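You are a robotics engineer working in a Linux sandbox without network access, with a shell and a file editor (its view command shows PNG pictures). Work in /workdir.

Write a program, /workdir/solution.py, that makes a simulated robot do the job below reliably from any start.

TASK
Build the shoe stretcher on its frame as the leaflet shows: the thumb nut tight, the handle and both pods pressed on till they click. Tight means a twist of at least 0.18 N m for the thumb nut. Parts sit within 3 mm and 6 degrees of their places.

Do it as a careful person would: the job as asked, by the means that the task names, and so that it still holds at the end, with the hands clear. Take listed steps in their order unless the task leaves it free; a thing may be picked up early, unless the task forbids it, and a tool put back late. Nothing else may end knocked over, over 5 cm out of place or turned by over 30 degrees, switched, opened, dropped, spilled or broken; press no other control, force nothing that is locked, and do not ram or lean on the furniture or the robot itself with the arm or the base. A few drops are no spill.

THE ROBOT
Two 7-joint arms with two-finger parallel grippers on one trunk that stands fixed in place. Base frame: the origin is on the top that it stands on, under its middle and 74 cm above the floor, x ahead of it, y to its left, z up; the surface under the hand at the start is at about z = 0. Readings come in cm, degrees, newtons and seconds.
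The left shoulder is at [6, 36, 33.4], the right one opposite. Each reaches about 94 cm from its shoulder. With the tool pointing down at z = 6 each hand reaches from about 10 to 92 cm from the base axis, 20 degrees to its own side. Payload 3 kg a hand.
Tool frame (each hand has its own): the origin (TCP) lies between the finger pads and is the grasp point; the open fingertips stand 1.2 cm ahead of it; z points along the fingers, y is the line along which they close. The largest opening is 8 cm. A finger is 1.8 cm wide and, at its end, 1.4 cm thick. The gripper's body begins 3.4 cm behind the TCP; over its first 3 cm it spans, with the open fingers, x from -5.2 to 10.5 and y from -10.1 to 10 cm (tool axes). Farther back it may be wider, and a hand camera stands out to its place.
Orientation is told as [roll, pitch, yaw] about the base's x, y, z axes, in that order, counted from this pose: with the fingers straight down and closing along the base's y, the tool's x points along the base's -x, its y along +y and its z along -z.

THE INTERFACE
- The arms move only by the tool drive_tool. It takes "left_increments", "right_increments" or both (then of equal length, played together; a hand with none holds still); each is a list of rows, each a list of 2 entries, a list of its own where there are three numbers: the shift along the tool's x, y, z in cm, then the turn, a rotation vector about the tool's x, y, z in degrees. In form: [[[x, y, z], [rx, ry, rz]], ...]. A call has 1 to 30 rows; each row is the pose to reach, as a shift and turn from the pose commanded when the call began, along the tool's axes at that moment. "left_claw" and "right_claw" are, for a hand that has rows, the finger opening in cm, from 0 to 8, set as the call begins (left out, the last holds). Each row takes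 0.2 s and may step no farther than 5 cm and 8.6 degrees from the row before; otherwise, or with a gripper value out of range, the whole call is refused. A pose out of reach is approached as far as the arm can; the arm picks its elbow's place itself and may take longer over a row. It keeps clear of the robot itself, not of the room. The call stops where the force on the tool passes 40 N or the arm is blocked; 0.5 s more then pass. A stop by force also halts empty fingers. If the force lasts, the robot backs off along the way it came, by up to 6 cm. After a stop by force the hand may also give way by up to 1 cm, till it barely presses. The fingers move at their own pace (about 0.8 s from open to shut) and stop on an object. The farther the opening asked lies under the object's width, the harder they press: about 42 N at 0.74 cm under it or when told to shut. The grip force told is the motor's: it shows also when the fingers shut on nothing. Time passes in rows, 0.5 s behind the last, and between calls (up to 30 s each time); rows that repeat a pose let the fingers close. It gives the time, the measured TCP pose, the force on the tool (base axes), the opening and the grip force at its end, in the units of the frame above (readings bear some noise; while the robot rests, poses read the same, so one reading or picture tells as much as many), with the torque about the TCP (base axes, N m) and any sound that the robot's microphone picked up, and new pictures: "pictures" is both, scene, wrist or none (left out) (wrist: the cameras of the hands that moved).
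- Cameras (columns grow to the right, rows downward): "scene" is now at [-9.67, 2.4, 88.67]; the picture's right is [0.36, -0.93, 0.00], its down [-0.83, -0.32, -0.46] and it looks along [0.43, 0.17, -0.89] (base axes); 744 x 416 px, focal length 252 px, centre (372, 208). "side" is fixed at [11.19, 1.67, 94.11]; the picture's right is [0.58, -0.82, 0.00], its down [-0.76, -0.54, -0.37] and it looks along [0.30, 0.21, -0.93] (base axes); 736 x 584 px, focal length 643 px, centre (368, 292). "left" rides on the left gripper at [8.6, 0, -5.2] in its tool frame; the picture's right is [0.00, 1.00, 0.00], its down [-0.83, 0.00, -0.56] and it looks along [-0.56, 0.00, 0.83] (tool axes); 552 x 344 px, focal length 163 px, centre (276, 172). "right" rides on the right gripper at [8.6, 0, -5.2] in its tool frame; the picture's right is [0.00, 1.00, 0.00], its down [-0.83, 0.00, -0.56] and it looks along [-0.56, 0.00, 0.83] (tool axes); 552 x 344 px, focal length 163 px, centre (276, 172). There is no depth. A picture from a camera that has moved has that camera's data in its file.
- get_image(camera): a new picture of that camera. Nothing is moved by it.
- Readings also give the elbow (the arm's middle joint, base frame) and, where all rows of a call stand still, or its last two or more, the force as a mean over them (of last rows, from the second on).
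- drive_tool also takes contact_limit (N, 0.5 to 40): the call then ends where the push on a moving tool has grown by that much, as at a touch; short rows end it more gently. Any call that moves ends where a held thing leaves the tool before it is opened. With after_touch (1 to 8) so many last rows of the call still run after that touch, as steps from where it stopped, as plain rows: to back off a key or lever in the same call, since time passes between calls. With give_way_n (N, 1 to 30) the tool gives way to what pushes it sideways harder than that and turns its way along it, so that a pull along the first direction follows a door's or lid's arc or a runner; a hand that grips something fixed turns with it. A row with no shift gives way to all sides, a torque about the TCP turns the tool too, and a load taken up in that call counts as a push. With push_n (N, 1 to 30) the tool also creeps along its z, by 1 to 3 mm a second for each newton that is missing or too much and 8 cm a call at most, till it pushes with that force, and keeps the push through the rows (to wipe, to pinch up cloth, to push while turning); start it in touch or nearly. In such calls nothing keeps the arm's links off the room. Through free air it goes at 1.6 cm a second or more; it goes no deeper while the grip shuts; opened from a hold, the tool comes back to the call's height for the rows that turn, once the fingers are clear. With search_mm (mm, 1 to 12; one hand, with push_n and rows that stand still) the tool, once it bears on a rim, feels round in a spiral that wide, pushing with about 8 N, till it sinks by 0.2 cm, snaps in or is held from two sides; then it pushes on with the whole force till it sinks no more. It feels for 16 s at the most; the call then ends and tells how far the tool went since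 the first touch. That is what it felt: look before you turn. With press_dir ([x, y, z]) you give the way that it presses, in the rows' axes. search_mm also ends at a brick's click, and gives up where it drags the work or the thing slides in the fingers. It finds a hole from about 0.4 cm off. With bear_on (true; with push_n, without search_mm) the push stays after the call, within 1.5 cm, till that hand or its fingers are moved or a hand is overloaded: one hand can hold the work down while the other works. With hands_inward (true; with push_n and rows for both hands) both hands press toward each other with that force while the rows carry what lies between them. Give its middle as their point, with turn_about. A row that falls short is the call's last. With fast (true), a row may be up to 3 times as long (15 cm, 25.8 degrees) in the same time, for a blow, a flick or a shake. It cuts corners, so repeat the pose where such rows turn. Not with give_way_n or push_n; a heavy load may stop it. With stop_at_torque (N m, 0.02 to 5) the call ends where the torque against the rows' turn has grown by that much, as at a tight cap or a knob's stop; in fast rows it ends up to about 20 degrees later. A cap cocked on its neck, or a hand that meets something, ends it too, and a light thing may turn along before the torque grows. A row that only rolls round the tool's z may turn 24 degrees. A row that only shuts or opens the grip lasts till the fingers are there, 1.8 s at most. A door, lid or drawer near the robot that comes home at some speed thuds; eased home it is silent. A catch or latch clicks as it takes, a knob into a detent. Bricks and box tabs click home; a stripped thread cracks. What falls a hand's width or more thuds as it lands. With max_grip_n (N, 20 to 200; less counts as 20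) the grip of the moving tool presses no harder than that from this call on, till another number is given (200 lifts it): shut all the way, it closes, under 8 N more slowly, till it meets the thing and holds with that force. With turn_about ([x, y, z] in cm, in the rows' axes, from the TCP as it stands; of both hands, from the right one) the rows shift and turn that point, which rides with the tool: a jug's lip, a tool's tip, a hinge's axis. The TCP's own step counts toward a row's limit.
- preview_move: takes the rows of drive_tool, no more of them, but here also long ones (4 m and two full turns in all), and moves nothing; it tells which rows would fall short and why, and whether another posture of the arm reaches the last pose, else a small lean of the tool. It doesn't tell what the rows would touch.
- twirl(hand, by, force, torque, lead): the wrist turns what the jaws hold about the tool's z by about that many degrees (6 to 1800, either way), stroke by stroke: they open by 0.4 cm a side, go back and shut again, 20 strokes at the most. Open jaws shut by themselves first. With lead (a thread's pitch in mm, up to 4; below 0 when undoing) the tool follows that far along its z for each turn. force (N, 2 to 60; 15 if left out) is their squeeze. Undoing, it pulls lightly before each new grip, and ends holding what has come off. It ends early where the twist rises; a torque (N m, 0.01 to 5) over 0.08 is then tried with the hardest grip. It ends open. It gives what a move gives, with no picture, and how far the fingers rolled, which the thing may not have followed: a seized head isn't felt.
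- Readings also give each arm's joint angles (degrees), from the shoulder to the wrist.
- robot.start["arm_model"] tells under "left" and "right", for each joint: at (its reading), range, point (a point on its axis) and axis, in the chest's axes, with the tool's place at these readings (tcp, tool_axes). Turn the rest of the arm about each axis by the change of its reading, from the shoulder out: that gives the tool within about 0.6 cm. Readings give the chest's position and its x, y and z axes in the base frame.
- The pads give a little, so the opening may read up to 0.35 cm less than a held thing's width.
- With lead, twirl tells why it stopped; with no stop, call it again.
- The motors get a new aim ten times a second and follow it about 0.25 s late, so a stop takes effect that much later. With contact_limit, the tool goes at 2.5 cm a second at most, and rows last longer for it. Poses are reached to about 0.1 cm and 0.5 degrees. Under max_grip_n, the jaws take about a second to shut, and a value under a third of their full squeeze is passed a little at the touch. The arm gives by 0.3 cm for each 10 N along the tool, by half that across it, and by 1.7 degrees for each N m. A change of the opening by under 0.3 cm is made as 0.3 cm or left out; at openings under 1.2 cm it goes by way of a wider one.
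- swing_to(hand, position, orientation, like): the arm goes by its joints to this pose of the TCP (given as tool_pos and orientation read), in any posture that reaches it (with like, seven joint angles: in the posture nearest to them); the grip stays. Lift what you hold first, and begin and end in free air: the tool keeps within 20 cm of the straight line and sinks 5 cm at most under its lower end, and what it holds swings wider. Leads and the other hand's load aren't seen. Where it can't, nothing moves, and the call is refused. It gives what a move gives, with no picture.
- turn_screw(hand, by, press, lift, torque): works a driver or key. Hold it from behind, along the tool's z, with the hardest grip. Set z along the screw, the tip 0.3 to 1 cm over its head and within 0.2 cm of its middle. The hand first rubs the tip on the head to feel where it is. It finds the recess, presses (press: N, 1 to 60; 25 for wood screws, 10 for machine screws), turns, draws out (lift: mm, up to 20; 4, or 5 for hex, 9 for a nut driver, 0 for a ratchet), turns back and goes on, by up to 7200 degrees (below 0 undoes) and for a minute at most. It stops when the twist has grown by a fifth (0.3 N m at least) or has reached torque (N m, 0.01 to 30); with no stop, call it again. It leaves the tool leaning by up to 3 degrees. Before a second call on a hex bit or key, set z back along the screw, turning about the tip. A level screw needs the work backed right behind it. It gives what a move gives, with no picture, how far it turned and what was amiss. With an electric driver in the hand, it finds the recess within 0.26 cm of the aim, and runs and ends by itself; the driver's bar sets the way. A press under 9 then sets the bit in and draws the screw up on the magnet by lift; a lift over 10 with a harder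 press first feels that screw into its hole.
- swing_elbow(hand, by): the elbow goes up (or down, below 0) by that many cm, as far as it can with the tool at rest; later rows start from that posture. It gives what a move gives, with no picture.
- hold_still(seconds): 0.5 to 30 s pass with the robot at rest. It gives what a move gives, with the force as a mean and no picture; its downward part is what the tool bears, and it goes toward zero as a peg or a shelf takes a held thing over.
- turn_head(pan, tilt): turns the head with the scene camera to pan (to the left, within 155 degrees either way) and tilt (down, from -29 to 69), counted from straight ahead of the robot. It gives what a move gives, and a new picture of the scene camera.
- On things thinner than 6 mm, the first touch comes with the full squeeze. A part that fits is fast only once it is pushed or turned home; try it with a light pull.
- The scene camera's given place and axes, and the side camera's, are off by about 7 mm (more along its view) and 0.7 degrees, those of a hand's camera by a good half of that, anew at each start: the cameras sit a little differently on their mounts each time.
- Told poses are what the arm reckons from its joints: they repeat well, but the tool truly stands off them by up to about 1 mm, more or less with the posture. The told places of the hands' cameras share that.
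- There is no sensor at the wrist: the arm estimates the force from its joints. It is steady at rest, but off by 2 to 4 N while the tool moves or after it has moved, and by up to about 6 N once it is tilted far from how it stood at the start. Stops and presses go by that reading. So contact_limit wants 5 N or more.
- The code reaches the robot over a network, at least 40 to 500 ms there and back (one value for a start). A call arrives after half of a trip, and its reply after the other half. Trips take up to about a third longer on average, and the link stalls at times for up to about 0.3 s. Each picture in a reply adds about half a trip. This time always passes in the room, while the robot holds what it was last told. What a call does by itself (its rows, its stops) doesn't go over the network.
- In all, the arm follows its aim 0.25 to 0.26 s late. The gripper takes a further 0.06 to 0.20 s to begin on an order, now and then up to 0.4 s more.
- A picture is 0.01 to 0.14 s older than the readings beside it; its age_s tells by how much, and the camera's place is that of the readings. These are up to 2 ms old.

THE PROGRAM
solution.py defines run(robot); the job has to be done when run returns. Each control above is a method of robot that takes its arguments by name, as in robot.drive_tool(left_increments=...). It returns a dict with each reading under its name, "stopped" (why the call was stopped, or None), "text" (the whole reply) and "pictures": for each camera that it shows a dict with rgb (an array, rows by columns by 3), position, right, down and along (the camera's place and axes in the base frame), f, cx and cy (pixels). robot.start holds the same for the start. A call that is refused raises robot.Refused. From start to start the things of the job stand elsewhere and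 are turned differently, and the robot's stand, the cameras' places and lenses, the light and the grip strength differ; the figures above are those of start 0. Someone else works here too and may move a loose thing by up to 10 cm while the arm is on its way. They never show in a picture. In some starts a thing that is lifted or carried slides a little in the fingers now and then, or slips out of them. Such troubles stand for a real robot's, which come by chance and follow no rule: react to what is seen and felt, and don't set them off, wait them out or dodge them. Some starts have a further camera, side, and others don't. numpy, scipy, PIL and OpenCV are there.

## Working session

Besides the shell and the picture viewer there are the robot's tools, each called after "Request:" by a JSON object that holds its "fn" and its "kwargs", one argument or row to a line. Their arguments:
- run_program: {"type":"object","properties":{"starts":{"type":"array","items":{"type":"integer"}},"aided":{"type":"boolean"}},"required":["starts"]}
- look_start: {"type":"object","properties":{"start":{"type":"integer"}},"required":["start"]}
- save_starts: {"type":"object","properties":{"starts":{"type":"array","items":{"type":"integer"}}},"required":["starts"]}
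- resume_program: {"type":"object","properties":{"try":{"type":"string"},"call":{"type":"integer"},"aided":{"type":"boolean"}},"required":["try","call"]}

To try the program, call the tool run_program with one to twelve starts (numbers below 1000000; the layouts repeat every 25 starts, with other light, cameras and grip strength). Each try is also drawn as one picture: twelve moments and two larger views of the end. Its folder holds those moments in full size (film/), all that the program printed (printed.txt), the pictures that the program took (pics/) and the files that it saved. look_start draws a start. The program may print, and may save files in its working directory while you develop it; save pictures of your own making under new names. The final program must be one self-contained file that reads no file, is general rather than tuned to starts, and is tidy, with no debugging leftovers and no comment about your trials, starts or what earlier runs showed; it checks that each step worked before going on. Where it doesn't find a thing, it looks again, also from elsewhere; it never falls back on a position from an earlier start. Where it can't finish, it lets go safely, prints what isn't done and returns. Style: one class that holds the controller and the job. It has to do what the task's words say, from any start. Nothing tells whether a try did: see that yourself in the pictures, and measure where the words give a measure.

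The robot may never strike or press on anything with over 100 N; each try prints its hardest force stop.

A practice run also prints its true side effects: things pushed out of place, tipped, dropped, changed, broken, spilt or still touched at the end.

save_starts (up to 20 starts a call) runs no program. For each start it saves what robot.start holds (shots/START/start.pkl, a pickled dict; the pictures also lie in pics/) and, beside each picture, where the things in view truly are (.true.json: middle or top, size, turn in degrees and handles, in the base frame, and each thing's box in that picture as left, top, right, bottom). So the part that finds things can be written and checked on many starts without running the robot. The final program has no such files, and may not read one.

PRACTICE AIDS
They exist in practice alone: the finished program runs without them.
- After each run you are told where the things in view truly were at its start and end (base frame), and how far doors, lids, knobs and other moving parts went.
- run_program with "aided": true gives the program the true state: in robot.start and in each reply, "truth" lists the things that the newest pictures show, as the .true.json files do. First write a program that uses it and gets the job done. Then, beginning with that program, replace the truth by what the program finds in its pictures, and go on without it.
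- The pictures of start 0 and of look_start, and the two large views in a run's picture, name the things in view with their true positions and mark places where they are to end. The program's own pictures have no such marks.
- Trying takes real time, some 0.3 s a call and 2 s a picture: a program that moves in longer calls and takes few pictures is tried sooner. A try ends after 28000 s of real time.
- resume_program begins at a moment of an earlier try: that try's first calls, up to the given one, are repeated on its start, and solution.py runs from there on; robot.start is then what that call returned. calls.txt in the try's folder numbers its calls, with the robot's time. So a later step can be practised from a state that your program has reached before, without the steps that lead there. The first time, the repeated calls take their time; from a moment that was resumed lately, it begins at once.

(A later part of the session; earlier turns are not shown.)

```bash
cd /workdir; sed -n '22,75p' runs/020_start10/log.txt | cut -c1-230
```

```text
 21    26 SEE white pod 1.17 [28.1  46.68  0.8 ] hd 14 up [0. 0. 1.] 9 TRUE@21 [31.8, 26.3, 0.8] 111.0 90
 21    26 SEE white pod 1.16 [28.31 46.92  0.8 ] hd 89 up [0. 0. 1.] 9 TRUE@21 [31.8, 26.3, 0.8] 111.0 90
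 21    26 SEE blue pod 1.66 [42.99 22.6   0.8 ] hd -57 up [-0.  0.  1.] 9 TRUE@21 [42.9, 22.4, 0.8] 123.0 90
 21    26 SEE blue pod 1.66 [42.99 22.6   0.8 ] hd -57 up [-0.  0.  1.] 9 TRUE@21 [42.9, 22.4, 0.8] 123.0 90
 21    26 SEE blue pod 1.66 [42.99 22.6   0.8 ] hd -57 up [-0.  0.  1.] 9 TRUE@21 [42.9, 22.4, 0.8] 123.0 90
 21    26 PLAN heel mount c0.8 take [48.54 37.37  3.18] 0,0,-165 put [36.16 16.04  4.6 ] 0,0,-90 w5.3 n14 0.3s
 21    26 PLAN heel None 0.3s
 21    26 PLAN nut mount c0.0 take [38.7  29.43  1.5 ] 0,0,-147 put [36.16  5.78  7.6 ] 0,0,-150 w2.4 n12 0.3s
 21    26 PLAN nut None 0.3s
 21    26 PLAN left half mount c2.1 take [47.23 -4.35  3.16] 0,-12,-80 put [37.93  9.84  4.56] 0,-12,-90 w2.1 n11 0.2s
 22    48   . drive incr=14 claw=4.3 > [47.26, -4.29, 8.33] [0.1, -11.6, -80.1] F [0.3, 1.0, 2.8] o 4.3 q 3 33 36 126 -32 20 -16  
 23    48   . drive incr=1 > [47.15, -4.37, 7.58] [0.1, -11.6, -80.1] F [0.3, -0.6, 2.8] o 4.3 q 4 34 35 125 -33 20 -15  
 24    48 SEE left half 1.95 [ 49.09 -10.32   2.2 ] hd -80 up [-0.  0.  1.] 1 TRUE@24 [49.1, -10.6, 2.2] -80.0 0
 25    50   . drive incr=1 > [47.62, -4.18, 6.21] [0.1, -12.1, -80.6] F [-0.8, 1.3, 2.0] o 4.3 q 5 36 33 124 -34 18 -15  
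 26    52   . drive incr=8 cont=10 > [47.43, -4.24, 3.09] [0.1, -12.0, -80.6] F [0.1, -0.3, 1.3] o 4.3 q 8 40 29 123 -37 15 -13  
 27    53   . drive incr=1 claw=0.0 > [47.42, -4.24, 3.11] [0.2, -12.1, -80.1] F [1.0, -1.0, 1.1] o 2.15 q 9 39 29 123 -37 15 -13  
 28    54   . drive incr=1 > [47.39, -4.25, 4.1] [0.1, -12.1, -80.1] F [0.6, -0.3, 0.7] o 2.11 q 7 38 30 124 -36 16 -13  
 29    56   . drive incr=7 > [38.14, 9.97, 10.97] [-0.1, -12.1, -90.1] F [2.1, -1.0, 0.8] o 2.08 q -42 17 70 157 -25 12 -38  
 30    57   . drive incr=1 > [37.88, 9.83, 10.15] [-0.1, -11.8, -89.9] F [1.5, -0.4, -0.2] o 2.08 q -36 17 64 156 -26 11 -37  
 31    57 MEAS left half slid [-0.05  0.06 -0.23  0.81  4.67 -0.39] centre [38.33  3.61  8.87] put [37.95  9.83  4.33] 1,-17,-90 TRUE@31 [38.4, 3.5, 7.3] -89.0 20
 32    58   . drive incr=1 > [37.96, 9.89, 9.87] [1.2, -16.8, -90.6] F [3.1, 0.5, 2.1] o 2.06 q -36 19 62 158 -28 4 -39  
 33    59   . drive incr=15 cont=8 > [37.93, 9.79, 9.8] [1.4, -16.9, -90.7] F [0.9, -0.2, -0.5] o 2.04 q -35 19 61 158 -28 4 -39 STOP stopped in row 2 (left hand): the force on the tool changed by as much 
 34    59   . drive incr=1 > [37.95, 9.89, 9.9] [0.9, -16.5, -90.4] F [1.5, -0.1, -0.5] o 2.04 q -37 19 62 158 -28 5 -39  
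 35    59 MEAS left half slid [-0.24  0.03 -0.33  1.79  9.52 -0.77] centre [38.41  3.52  8.75] put [38.05 10.    4.17] 2,-21,-91 TRUE@35 [38.7, 3.3, 7.3] -87.0 17
 36    60   . drive incr=1 > [38.0, 10.0, 9.66] [1.6, -21.5, -90.6] F [-0.2, -0.6, -1.7] o 2.02 q -37 22 60 159 -30 0 -41  
 37    61   . drive incr=15 cont=8 > [38.05, 9.87, 9.61] [1.7, -21.4, -90.7] F [0.4, -0.6, 0.1] o 2.01 q -37 22 59 159 -30 0 -41 STOP stopped in row 2 (left hand): the force on the tool changed by as much 
 38    62   . drive incr=1 > [37.94, 10.09, 9.71] [2.2, -21.2, -90.8] F [-0.1, -0.7, -1.2] o 2.01 q -37 22 59 160 -30 0 -41  
 39    62 MEAS left half slid [-0.4   0.07 -0.23  1.98 10.78 -1.1 ] centre [38.44  3.5   8.94] put [37.99 10.19  4.19] 2,-23,-91 TRUE@39 [38.7, 3.4, 7.4] -87.0 16
 40    63   . drive incr=1 > [38.1, 10.15, 9.69] [2.2, -22.8, -90.9] F [-0.8, -0.9, -0.4] o 1.99 q -38 23 59 160 -30 -1 -42  
 41    64   . drive incr=15 cont=8 > [38.1, 10.12, 9.6] [2.3, -22.9, -91.0] F [-0.7, -0.4, -1.3] o 1.98 q -37 23 59 160 -30 -2 -42 STOP stopped in row 2 (left hand): the force on the tool changed by as much 
 42    65   . drive incr=1 > [38.02, 10.19, 9.7] [2.4, -22.9, -91.3] F [0.8, -0.4, 0.1] o 1.96 q -38 23 59 160 -31 -1 -42  
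 43    65 MEAS left half slid [-0.5   0.08 -0.16  2.29 11.66 -1.43] centre [38.51  3.46  9.  ] put [37.96 10.27  4.21] 3,-24,-92 TRUE@43 [38.7, 3.4, 7.4] -88.0 15
 44    66   . drive incr=1 > [37.94, 10.26, 9.76] [3.1, -23.5, -91.6] F [2.2, -1.4, -0.4] o 1.96 q -38 23 59 160 -31 -3 -42  
 45    67   . drive incr=15 cont=8 > [37.97, 10.31, 9.57] [3.1, -23.9, -91.7] F [-1.1, -1.7, 0.0] o 1.93 q -37 23 58 160 -31 -3 -42 STOP stopped in row 3 (left hand): the force on the tool changed by as much 
 46    68   . drive incr=1 > [37.89, 10.27, 9.78] [3.1, -23.3, -91.5] F [1.3, -0.8, -2.3] o 1.92 q -38 23 59 160 -31 -3 -42  
 47    69   . drive incr=1 > [37.81, 10.26, 10.62] [3.0, -23.3, -91.6] F [0.5, 0.7, -2.0] o 1.91 q -43 23 64 161 -31 -1 -41  
 48    71   . drive incr=6 > [47.25, -4.38, 6.3] [0.1, -11.7, -80.3] F [-1.2, 1.5, -0.2] o 1.83 q 10 34 29 125 -27 17 -20  
 49    71   . drive incr=1 > [47.26, -4.28, 5.2] [0.1, -11.9, -80.1] F [-0.4, 0.1, 0.8] o 1.81 q 11 35 27 125 -27 15 -19  
 50    73   . drive incr=6 cont=6 > [47.29, -4.39, 3.37] [0.2, -11.9, -80.2] F [-1.0, 1.3, 4.9] o 1.81 q 13 37 25 124 -29 13 -18  
 51    75   . drive incr=1 claw=2.5 > [47.29, -4.39, 3.37] [0.1, -11.9, -80.2] F [0.2, -0.3, 0.8] o 2.5 q 13 37 25 124 -29 14 -18  
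 52    76   . drive incr=4 > [47.25, -4.42, 7.66] [0.1, -11.9, -80.2] F [-1.0, -1.1, 1.4] o 2.5 q 9 32 31 126 -25 18 -21  
 52    76 !! the left half would not go on
 52    76 PLAN left half mount c4.5 take [47.44 -4.83  3.63] -2,0,-79 put [37.93  9.84  4.56] 0,-12,-90 w2.1 n11 0.2s
 53    78   . drive incr=2 claw=4.3 > [47.61, -4.78, 8.17] [-2.2, -0.2, -79.0] F [-0.8, -1.9, 0.8] o 4.3 q 13 33 29 118 -24 36 -19  
 54    78 SEE left half 1.80 [ 48.76 -10.93   1.68] hd -82 up [-0.12  0.02  0.99] 1 TRUE@54 [49.0, -11.4, 2.2] -80.0 0
 55    79   . drive incr=1 > [47.32, -5.0, 6.35] [0.9, -5.0, -82.6] F [0.1, -1.4, 1.6] o 4.3 q 14 34 27 121 -29 26 -19  
 56    81   . drive incr=8 cont=10 > [47.41, -4.91, 3.37] [0.8, -5.1, -82.6] F [-0.7, -0.7, 1.6] o 4.3 q 16 38 24 120 -31 23 -17  
 57    82   . drive incr=1 claw=0.0 > [47.4, -4.85, 3.39] [0.9, -5.1, -82.1] F [-0.1, -0.5, 1.5] o 1.99 q 16 37 24 120 -31 23 -17  
 58    83   . drive incr=1 > [47.3, -4.87, 5.7] [0.9, -5.0, -82.1] F [-0.1, -0.4, -0.9] o 1.93 q 15 34 27 121 -29 25 -18  
 59    85   . drive incr=7 > [37.99, 9.94, 10.93] [0.4, -11.9, -90.1] F [0.2, -1.8, 1.1] o 1.93 q -35 12 68 158 -6 10 -52  
 60    86   . drive incr=1 > [38.0, 9.73, 10.19] [-0.3, -12.1, -90.0] F [0.1, 0.6, 2.4] o 1.93 q -30 13 62 157 -8 10 -50  
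 61    86 MEAS left half slid [-0.12  0.07  0.06  0.93  0.85 -0.31] centre [38.45  3.27  9.07] put [38.09  9.98  4.6 ] 1,-13,-90 TRUE@61 [38.4, 2.8, 9.0] -90.0 4
 62    87   . drive incr=1 > [38.0, 9.97, 10.07] [1.1, -12.9, -90.7] F [-0.7, -1.3, 3.0] o 1.93 q -29 13 61 158 -9 7 -51  
 63    88   . drive incr=15 cont=8 > [38.08, 10.09, 9.36] [1.1, -12.7, -90.7] F [-1.0, 0.2, 3.7] o 1.91 q -24 14 55 158 -11 6 -50 STOP stopped in row 4 (left hand): the force on the tool changed by as much 
```

```bash
cd /workdir; for s in 1 6 12 18 21; do echo == $s; grep -E "SEE (frame|left)|MEAS|CHECK|END" runs/020_start$s/log.txt | head -7 | cut -c1-210; done
```

```text
== 1
  3     7 SEE frame 2.05 [36.57 14.4   3.45] hd -90 up [ 0. -0.  1.] 1 TRUE@3 [36.5, 14.8, 4.0] -90.0 0
 21    26 SEE left half 2.35 [46.18  3.56  2.21] hd -88 up [-0.  0.  1.] 9 TRUE@21 [46.1, 3.6, 2.2] -88.0 0
 38    86 SEE left half 2.17 [46.2   3.57  2.21] hd -88 up [-0.  0.  1.] 1 TRUE@38 [46.1, 3.6, 2.2] -88.0 0
 51   106 SEE left half 2.26 [44.   -3.59  2.2 ] hd -86 up [ 0. -0.  1.] 1 TRUE@51 [43.9, -3.6, 2.2] -86.0 0
 58   114 MEAS left half slid [-0.    0.03  0.07 -1.99 -4.21 -0.14] centre [38.88  8.22  8.6 ] put [38.39 14.58  4.48] -2,4,90 TRUE@58 [38.8, 8.2, 8.6] -90.0 5
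 62   117 MEAS left half slid [ 0.01  0.05  0.06 -3.17 -4.68 -0.32] centre [38.91  8.2   9.03] put [38.4  14.61  4.47] -3,5,89 TRUE@62 [38.8, 8.2, 9.1] -90.0 1
 67   124 CHECK left half (np.float64(0.8714088400572265), array([ 0.13,  0.03, -0.02, -0.32, -0.04, -0.27])) TRUE@67 [38.8, 8.2, 3.6] -90.0 0
== 6
  3     6 SEE frame 2.07 [36.42 29.42  3.45] hd -91 up [0. 0. 1.] 1 TRUE@3 [36.5, 29.8, 4.0] -90.0 0
 21    26 SEE left half 2.36 [45.43 10.96  2.21] hd -88 up [-0.  0.  1.] 9 TRUE@21 [45.6, 11.0, 2.2] -88.0 0
 24    48 SEE left half 0.28 [45.44 10.97  2.21] hd -87 up [ 0. -0.  1.] 1 TRUE@24 [50.7, 5.3, 2.2] -89.0 0
 29    56 SEE left half 2.26 [50.6   5.25  2.21] hd -89 up [-0.  0.  1.] 2 TRUE@29 [50.7, 5.3, 2.2] -89.0 0
 32    61 SEE left half 1.99 [50.59  5.23  2.21] hd -89 up [-0.  0.  1.] 1 TRUE@32 [50.7, 5.3, 2.2] -89.0 0
 43    76 SEE left half 2.06 [44.71  7.8   2.21] hd -80 up [-0.  0.  1.] 1 TRUE@43 [44.8, 7.8, 2.2] -80.0 0
 50    84 MEAS left half slid [-0.04  0.03  0.04 -0.85  1.33  0.29] centre [38.67 23.29  8.93] put [38.11 29.68  4.44] -1,-1,-90 TRUE@50 [38.7, 23.4, 9.1] -89.0 1
== 12
  3     6 SEE frame 2.10 [37.1   9.88  3.45] hd -91 up [-0.  0.  1.] 1 TRUE@3 [36.5, 9.8, 4.0] -90.0 0
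 21    26 SEE left half 1.80 [43.05 -5.85  2.21] hd -88 up [-0.  0.  1.] 9 TRUE@21 [43.7, -5.9, 2.2] -88.0 0
 24    53 SEE left half 0.95 [43.1  -5.81  2.21] hd -88 up [-0.  0.  1.] 1 TRUE@24 [43.7, -5.9, 2.2] -88.0 0
 29    60 SEE left half 1.66 [43.72 -6.43  2.21] hd -89 up [-0. -0.  1.] 2 TRUE@29 [43.7, -5.9, 2.2] -88.0 0
 31    64 SEE left half 1.43 [43.03 -5.92  2.21] hd -88 up [0. 0. 1.] 3 TRUE@31 [43.7, -5.9, 2.2] -88.0 0
 31    64 END cpu 28
== 18
  3     6 SEE frame 2.04 [36.01  9.92  3.45] hd -90 up [ 0. -0.  1.] 1 TRUE@3 [36.5, 9.8, 4.0] -90.0 0
 21    28 SEE left half 2.28 [50.46 -1.87  2.2 ] hd -101 up [ 0. -0.  1.] 9 TRUE@21 [50.4, -2.0, 2.2] -101.0 0
 24    48 SEE left half 2.18 [50.33 -2.04  2.21] hd -100 up [-0.  0.  1.] 1 TRUE@24 [50.4, -2.0, 2.2] -101.0 0
 34    63 SEE left half 2.25 [50.76 -2.23  2.21] hd -107 up [-0.  0.  1.] 2 TRUE@34 [50.8, -2.3, 2.2] -107.0 0
 39    72 SEE left half 2.16 [50.69 -2.29  2.21] hd -107 up [0. 0. 1.] 1 TRUE@39 [50.8, -2.3, 2.2] -107.0 0
 49    88 SEE left half 2.23 [50.6  -3.62  2.2 ] hd -107 up [-0.  0.  1.] 2 TRUE@49 [50.6, -3.7, 2.2] -107.0 0
 52    92 SEE left half 2.11 [50.55 -3.8   2.21] hd -107 up [ 0. -0.  1.] 1 TRUE@52 [50.6, -3.7, 2.2] -107.0 0
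== 21
  3     6 SEE frame 1.96 [36.44 10.04  3.45] hd -89 up [-0. -0.  1.] 1 TRUE@3 [36.5, 9.8, 4.0] -90.0 0
 21    33 SEE left half 2.32 [ 48.88 -10.87   2.19] hd -77 up [-0.  0.  1.] 9 TRUE@21 [48.9, -10.9, 2.2] -78.0 0
 26    63 SEE left half 1.98 [ 48.87 -10.87   2.21] hd -78 up [-0.  0.  1.] 1 TRUE@26 [48.9, -10.9, 2.2] -78.0 0
 33    74 MEAS left half slid [ 0.03 -0.03  0.    0.26  1.52  0.99] centre [38.57  3.3   9.  ] put [38.22  9.66  4.4 ] 0,-1,-89 TRUE@33 [38.7, 3.2, 9.0] -90.0 3
 37    78 MEAS left half slid [-0.11 -0.04 -0.03  0.35  6.93  1.3 ] centre [38.67  3.22  8.53] put [38.16  9.75  4.35] 0,-7,-89 TRUE@37 [38.8, 3.1, 8.5] -88.0 6
 41    83 MEAS left half slid [-0.12 -0.06 -0.21 -0.26  6.77  1.17] centre [38.77  3.11  9.37] put [38.36  9.79  4.18] 0,-7,-89 TRUE@41 [38.9, 3.2, 7.0] -88.0 22
 45    87 MEAS left half slid [-0.16 -0.07 -0.37  0.16  8.59  1.12] centre [38.83  3.26  9.04] put [38.26  9.74  4.01] 0,-9,-89 TRUE@45 [39.0, 3.1, 7.7] -87.0 12
```

```bash
cd /workdir && ls && wc -l src/*.py && cat mk.sh && cat src/a_math.py src/b_shapes.py
```

```text
__pycache__
dev
mk.sh
pics
runs
shots
solution.py
src
start0
t_truth.py
   83 src/a_math.py
  171 src/b_shapes.py
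   70 src/c_arm.py
  281 src/d_vision.py
   76 src/e_parts.py
  208 src/f_plan.py
   66 src/g_see.py
  327 src/h_job.py
 1282 total
#!/bin/bash
# mk.sh [dev [extra]] : builds solution.py
cd /workdir; cat src/[a-y]_*.py > solution.py
[ -n "$1" ] && cat dev/tail.py $2 >> solution.py
python -m py_compile solution.py && wc -l solution.py
"""Builds the shoe stretcher on its frame with two arms and their hand cameras.

Lengths are in cm, angles in degrees. A pose is a 4 x 4 matrix. Every part is a small mesh; it is
found and measured by matching the edges of that mesh with the pictures.
"""
from itertools import product
from types import SimpleNamespace as Record

import cv2
import numpy as np
from numpy.linalg import inv, norm
from scipy.spatial.transform import Rotation


# ---------------------------------------------------------------- poses

def unit(v):
    return v / (norm(v, axis=-1, keepdims=True) + 1e-12)


def pose(shift=(0, 0, 0), roll=0, pitch=0, yaw=0):
    T = np.eye(4)
    T[:3, :3] = Rotation.from_euler("xyz", [roll, pitch, yaw], degrees=True).as_matrix()
    T[:3, 3] = shift
    return T


def nudge(step):
    """The pose of a shift and a rotation vector."""
    T = np.eye(4)
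    T[:3, :3] = Rotation.from_rotvec(step[3:], degrees=True).as_matrix()
    T[:3, 3] = step[:3]
    return T


def step_of(T):
    return np.r_[T[:3, 3], Rotation.from_matrix(T[:3, :3]).as_rotvec(degrees=True)]


def apart(A, B):
    """Distance and angle between two poses."""
    step = step_of(inv(A) @ B)
    return norm(step[:3]), norm(step[3:])


def carry(T, points):
    """Points moved by a pose, or by each of a row of poses."""
    shift = T[:3, 3] if T.ndim == 2 else T[:, None, :3, 3]
    return np.asarray(points, float) @ T[..., :3, :3].swapaxes(-1, -2) + shift


def shifted(T, shift):
    T = T.copy()
    T[:3, 3] += shift
    return T


def raised(T, height):
    return shifted(T, (0, 0, height))


def at_height(T, z):
    return raised(T, z - T[2, 3])


def heading(T):
    return np.degrees(np.arctan2(T[1, 0], T[0, 0]))


def line(A, B, cm, degrees):
    """Poses from A (left out) to B in even steps no longer than those given."""
    step = step_of(inv(A) @ B)
    count = int(np.ceil(max(norm(step[:3]) / cm, norm(step[3:]) / degrees, 1e-3)))
    return [A @ nudge(step * (i + 1) / count) for i in range(count)]


DOWN = np.diag([-1.0, 1, -1, 1])
FLIP = np.diag([-1.0, -1, 1, 1])


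def tool_pose(position, roll=0, pitch=0, yaw=0):
    return pose(position, roll, pitch, yaw) @ DOWN



# ---------------------------------------------------------------- meshes

def lathe(profile, at=(0, 0, 0), sides=16):
    """Rings round z from pairs of radius and height."""
    angle = np.arange(sides) * 2 * np.pi / sides
    return np.array([np.c_[r * np.cos(angle), r * np.sin(angle), np.full(sides, z)] for r, z in profile]) + at


def along_x(rings):
    return rings[..., [2, 0, 1]]


def prism(outline, low, high):
    return np.array([np.c_[outline, np.full(len(outline), z)] for z in (low, high)], float)


def box(x0, x1, y0, y1, z0, z1):
    return prism([(x0, y0), (x1, y0), (x1, y1), (x0, y1)], z0, z1)


def mirrored(xs, ys):
    return np.r_[np.c_[xs, ys], np.c_[xs, np.negative(ys)][::-1]]


def rim(x, y, z, radius, slope=(0, 0)):
    """The mouth of a hole that opens upward."""
    ring = lathe([(radius, 0)])[0]
    ring[:, 2] = ring[:, :2] @ slope
    return ring + (x, y, z)


def faces(rings):
    """Triangles of a closed stack of rings, and its edges, each with its ends and the normals on both sides."""
    ends = [np.broadcast_to(ring.mean(0), ring.shape)[None] for ring in (rings[0], rings[-1])]
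    grid = np.concatenate([ends[0], rings, ends[1]])
    turn = np.roll(grid, -1, 1)
    area = np.cross(turn[1:] - grid[:-1], grid[1:] - turn[:-1])
    out = 1 if (area * grid[1:]).sum() > 0 else -1
    normal = out * unit(area)
    triangles = [np.stack(corners[::out], 2).reshape(-1, 3, 3)
                 for corners in ((grid[:-1], turn[:-1], turn[1:]), (grid[:-1], turn[1:], grid[1:]))]
    edges = [np.stack(edge, 2).reshape(-1, 4, 3)
             for edge in ((grid[1:-1], turn[1:-1], normal[:-1], normal[1:]),
                          (grid[1:-2], grid[2:-1], normal[1:-1], np.roll(normal, 1, 1)[1:-1]))]
    return np.concatenate(triangles), np.concatenate(edges)


def edge_samples(edges, is_rim, spacing):
    """Points along edges, with the planes on both sides and how squarely both must face an eye to show a crease."""
    length = norm(edges[:, 1] - edges[:, 0], axis=1)
    count = np.ceil(length / spacing - 1e-3).astype(int)
    share = np.concatenate([(np.arange(n) + 0.5) / n for n in count if n])[:, None]
    start, end, left, right = np.repeat(edges, count, 0).transpose(1, 0, 2)
    point, is_rim = start + share * (end - start), np.repeat(is_rim, count)
    planes = [np.float32(np.c_[normal, -(normal * point).sum(1)].T) for normal in (left, right)]
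    return Record(point=point, tangent=unit(end - start), length=np.repeat(length / np.maximum(count, 1), count),
                  left=planes[0], right=planes[1], is_rim=is_rim,
                  least=np.float32(np.select([is_rim, (left * right).sum(1) < 0.55], [0.3, 0.1], 9)))


def skin(triangles, spacing):
    """Points spread evenly over triangles, and their normals."""
    area = np.cross(triangles[:, 1] - triangles[:, 0], triangles[:, 2] - triangles[:, 0])
    total = np.cumsum(norm(area, axis=1)) / 2
    which = np.searchsorted(total, np.arange(spacing ** 2 / 2, total[-1], spacing ** 2))
    a, b = np.outer([0.7548776662, 0.5698402910], np.arange(len(which))) % 1
    a, b = np.where(a + b > 1, [1 - a, 1 - b], [a, b])
    return np.einsum("in,nij->nj", [1 - a - b, a, b], triangles[which]), unit(area[which])


def mesh(painted, rims=(), bulk=()):
    """A thing made of solids, listed by paint. Bulk hides things and is in the way, but is not matched."""
    solids = [(paint, *faces(rings)) for paint, group in painted.items() for rings in group]
    edges = [solid[2] for solid in solids]
    plain = sum(map(len, edges))
    for ring in rims:
        turn = np.roll(ring, -1, 0)
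        normal = np.broadcast_to(unit(np.cross(ring - ring.mean(0), turn - ring).sum(0)), ring.shape)
        edges.append(np.stack([ring, turn, normal, normal], 1))
    edges = np.concatenate(edges)
    is_rim = np.arange(len(edges)) >= plain
    triangles = np.concatenate([solid[1] for solid in solids] + [faces(rings)[0] for rings in bulk])
    triangles = triangles[norm(np.cross(*np.diff(triangles, axis=1).transpose(1, 0, 2)), axis=1) > 1e-6]
    low, high = triangles.min((0, 1)), triangles.max((0, 1))
    size = norm(high - low)
    coats = {paint: skin(np.concatenate([s[1] for s in solids if s[0] == paint]), 0.3 * size ** 0.55) for paint in painted}
    fine = edge_samples(edges, is_rim, 0.35)
    return Record(triangles=triangles, fine=fine, coarse=edge_samples(edges, is_rim, 0.5 + size / 16), coats=coats,
                  cloud=np.r_[skin(triangles, 0.16)[0], fine.point], hull=np.r_[skin(triangles, 0.7)[0], fine.point[fine.least < 1]],
                  centre=(low + high) / 2, half=(high - low) / 2, radius=size / 2)


# ---------------------------------------------------------------- the things of the job

def toe_half(side, socket):
    """x runs toward the toe, y from the inner face."""
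    xs = np.array([-7, -5.8, -4.28, -3, -1.7, -0.8, 0.3, 1.8, 3.2, 4.5, 5.6, 6.4, 7])
    heights = [4.42, 4.41, 4.41, 4.41, 4.4, 3.96, 3.51, 3.11, 2.79, 2.54, 2.37, 2.12, 1.67]
    widths = [2.1, 2.19, 2.68, 3.14, 3.63, 3.78, 3.78, 3.68, 3.45, 2.91, 2.27, 1.54, 0.56]
    setbacks = [0, 0, 0, 0.13, 0.27, 0.34, 0.37, 0.36, 0.33, 0.23, 0.11, 0, 0]
    powers = 2 / np.interp(xs, [-7, -4.5, -1.7, 2, 7], [8, 5.9, 2.5, 2.64, 2.94])
    chamfers = np.interp(xs, [-7, -4.28], [0.71, 0])
    angle = np.linspace(0, np.pi / 2, 9)
    rings = []
    for x, height, width, setback, power, inner in zip(xs, heights, widths, setbacks, powers, chamfers):
        y = inner + setback + (width - inner - setback) * np.abs(np.cos(angle)) ** power
        rings.append(np.c_[np.full(10, x), side * np.r_[inner, y], np.r_[0, height * np.sin(angle) ** power]])
    rims = [rim(-4.44, side * 1.17, 4.41, 0.31), rim(4.16, side * 0.88, 2.57, 0.31, (-0.18, -0.14 * side)),
            rim(*socket, 0.265)]
    return mesh({"wood": [np.array(rings)]}, rims)


def heel_block():
    bottom = mirrored([2.83, 0.98, -0.52, -1.66, -2.41, -2.69], [2.81, 2.83, 2.7, 2.18, 1.36, 0.42])
    top = mirrored([2.85, 1.11, -0.27, -1.3, -1.88, -2.16], [2.32, 2.4, 2.3, 1.89, 1.25, 0.48])
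    body = np.array([np.c_[bottom, np.zeros(12)], np.c_[top, np.full(12, 4.4)]])
    slot = np.array([(2.84, -0.5, 0), (2.84, 0.5, 0), (2.84, 0.5, 2.9), (2.84, -0.5, 2.9)])
    return mesh({"wood": [body]}, [rim(0.05, y, 4.4, 0.32) for y in (-1.3, 1.3)] + [slot])


def stretcher_frame():
    """x runs toward the toe; the origin lies on the table under the middle of the plate."""
    def pin(x, y, top, radius=0.275):
        return lathe([(radius, 1.4), (radius, top - 0.2), (0.1, top)], (x, y, 0), 12)

    steel = [box(-11.55, 11.55, -2.08, 2.08, 1.1, 1.4), pin(4.12, 0, 6.9, 0.29)]
    tray = [box(-12.8, 12.8, -3.3, 3.3, 0, 1)]
    for side in (-1, 1):
        steel += [pin(-7.28, 1.3 * side, 5.6), pin(1.92, 1.6 * side, 6.3), pin(10.5, 1.3 * side, 3.1)]
        tray += [box(-10.65, 10.65, 2.15 * side, 3.3 * side, 1, 1.38), box(11.6 * side, 12.8 * side, -2.95, 2.95, 1, 1.38)]
    for x in (-11.18, -2.27):
        prong = np.array([(0.45, 3.4), (1.09, 3.4), (1.09, 4.8), (0.69, 4.8), (0.45, 4.35)])
        steel += [box(x - 0.3, x + 0.3, -1.09, 1.09, 1.4, 3.4)]
        steel += [along_x(prism(prong * (side, 1), x - 0.3, x + 0.3)) for side in (-1, 1)]
    return mesh({"steel": steel}, bulk=tray)


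def cone_spindle():
    shaft = [(0.24, -8.35), (0.39, -8.1), (0.39, 3.55), (0.79, 3.55), (0.79, 3.85), (0.39, 3.85),
             (0.39, 4.67), (0.79, 4.67), (0.79, 5), (0.39, 5), (0.39, 5.5)]
    return mesh({"steel": [along_x(lathe(shaft))], "brass": [along_x(lathe([(0.94, 5.5), (0.98, 5.76), (0.29, 8.45)]))]})


def round_part(paint, profile, bores=(), bulk=()):
    """x runs the way that the part is pushed on. Bores: pairs of radius and x."""
    rims = [along_x(rim(0, 0, x, radius))[::int(np.sign(x))] for radius, x in bores]
    return mesh({paint: [along_x(lathe(profile, sides=20))]}, rims, bulk)


POD = [(0.15, -1.14), (0.46, -1.05), (0.68, -0.86), (0.8, -0.57), (0.79, 0.27), (0.25, 0.27), (0.25, 1), (0.13, 1.16)]
SOCKETS = {"white pod": (0.97, 2.08, 2.72), "blue pod": (1.96, -2.08, 2.42)}
SHAPES = {
    "frame": stretcher_frame(),
    "left half": toe_half(1, SOCKETS["white pod"]),
    "right half": toe_half(-1, SOCKETS["blue pod"]),
    "spindle": cone_spindle(),
    "heel": heel_block(),
    "yoke": mesh({"steel": [prism(mirrored([-1.91, -0.52, 1.93], [2.24, 2.26, 0.69]), -0.15, 0.15)]},
                 [rim(-1.14, 1.6, 0.15, 0.325), rim(-1.14, -1.6, 0.15, 0.325), rim(1.06, 0, 0.15, 0.34)]),
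    "nut": round_part("brass", [(1.28, -0.7), (1.26, 0.28)], [(0.3, -0.7)], [along_x(lathe([(0.7, 0.28), (0.7, 0.7)]))]),
    "wheel": round_part("red", [(1.92, -0.7), (1.92, 0.7)], [(0.45, -0.7), (0.45, 0.7)]),
    "handle": round_part("black", [(0.5, -2.31), (0.92, -2.16), (1.15, -1.98), (1.23, -1.75), (1.23, 2.33)], [(0.41, 2.33)]),
    "white pod": round_part("white", POD),
    "blue pod": round_part("blue", POD),
    "rest": mesh({"wood": [box(-16.7, 9.4, -2.6, 2.6, 0, 0.4), box(-14.5, -12.1, -1.6, 1.6, 0.4, 2.1)]
                  + [box(*span, -0.8, 0.8, 0.4, 2.3) for span in ((-6.6, -5.6), (1.9, 2.9), (6.4, 7.2))]}),
    "board": mesh({"wood": [box(-8.9, 16.1, -3, 3, 0, 0.4), box(-7.5, -5.3, -1.3, 1.3, 0.4, 2), box(-1, 0.6, -0.8, 0.8, 0.4, 1.6)]
                   + [lathe([(0.7, 0.4), (0.7, 2.1)], (x, 0, 0)) for x in (9.6, 14.2)]}),
}
```

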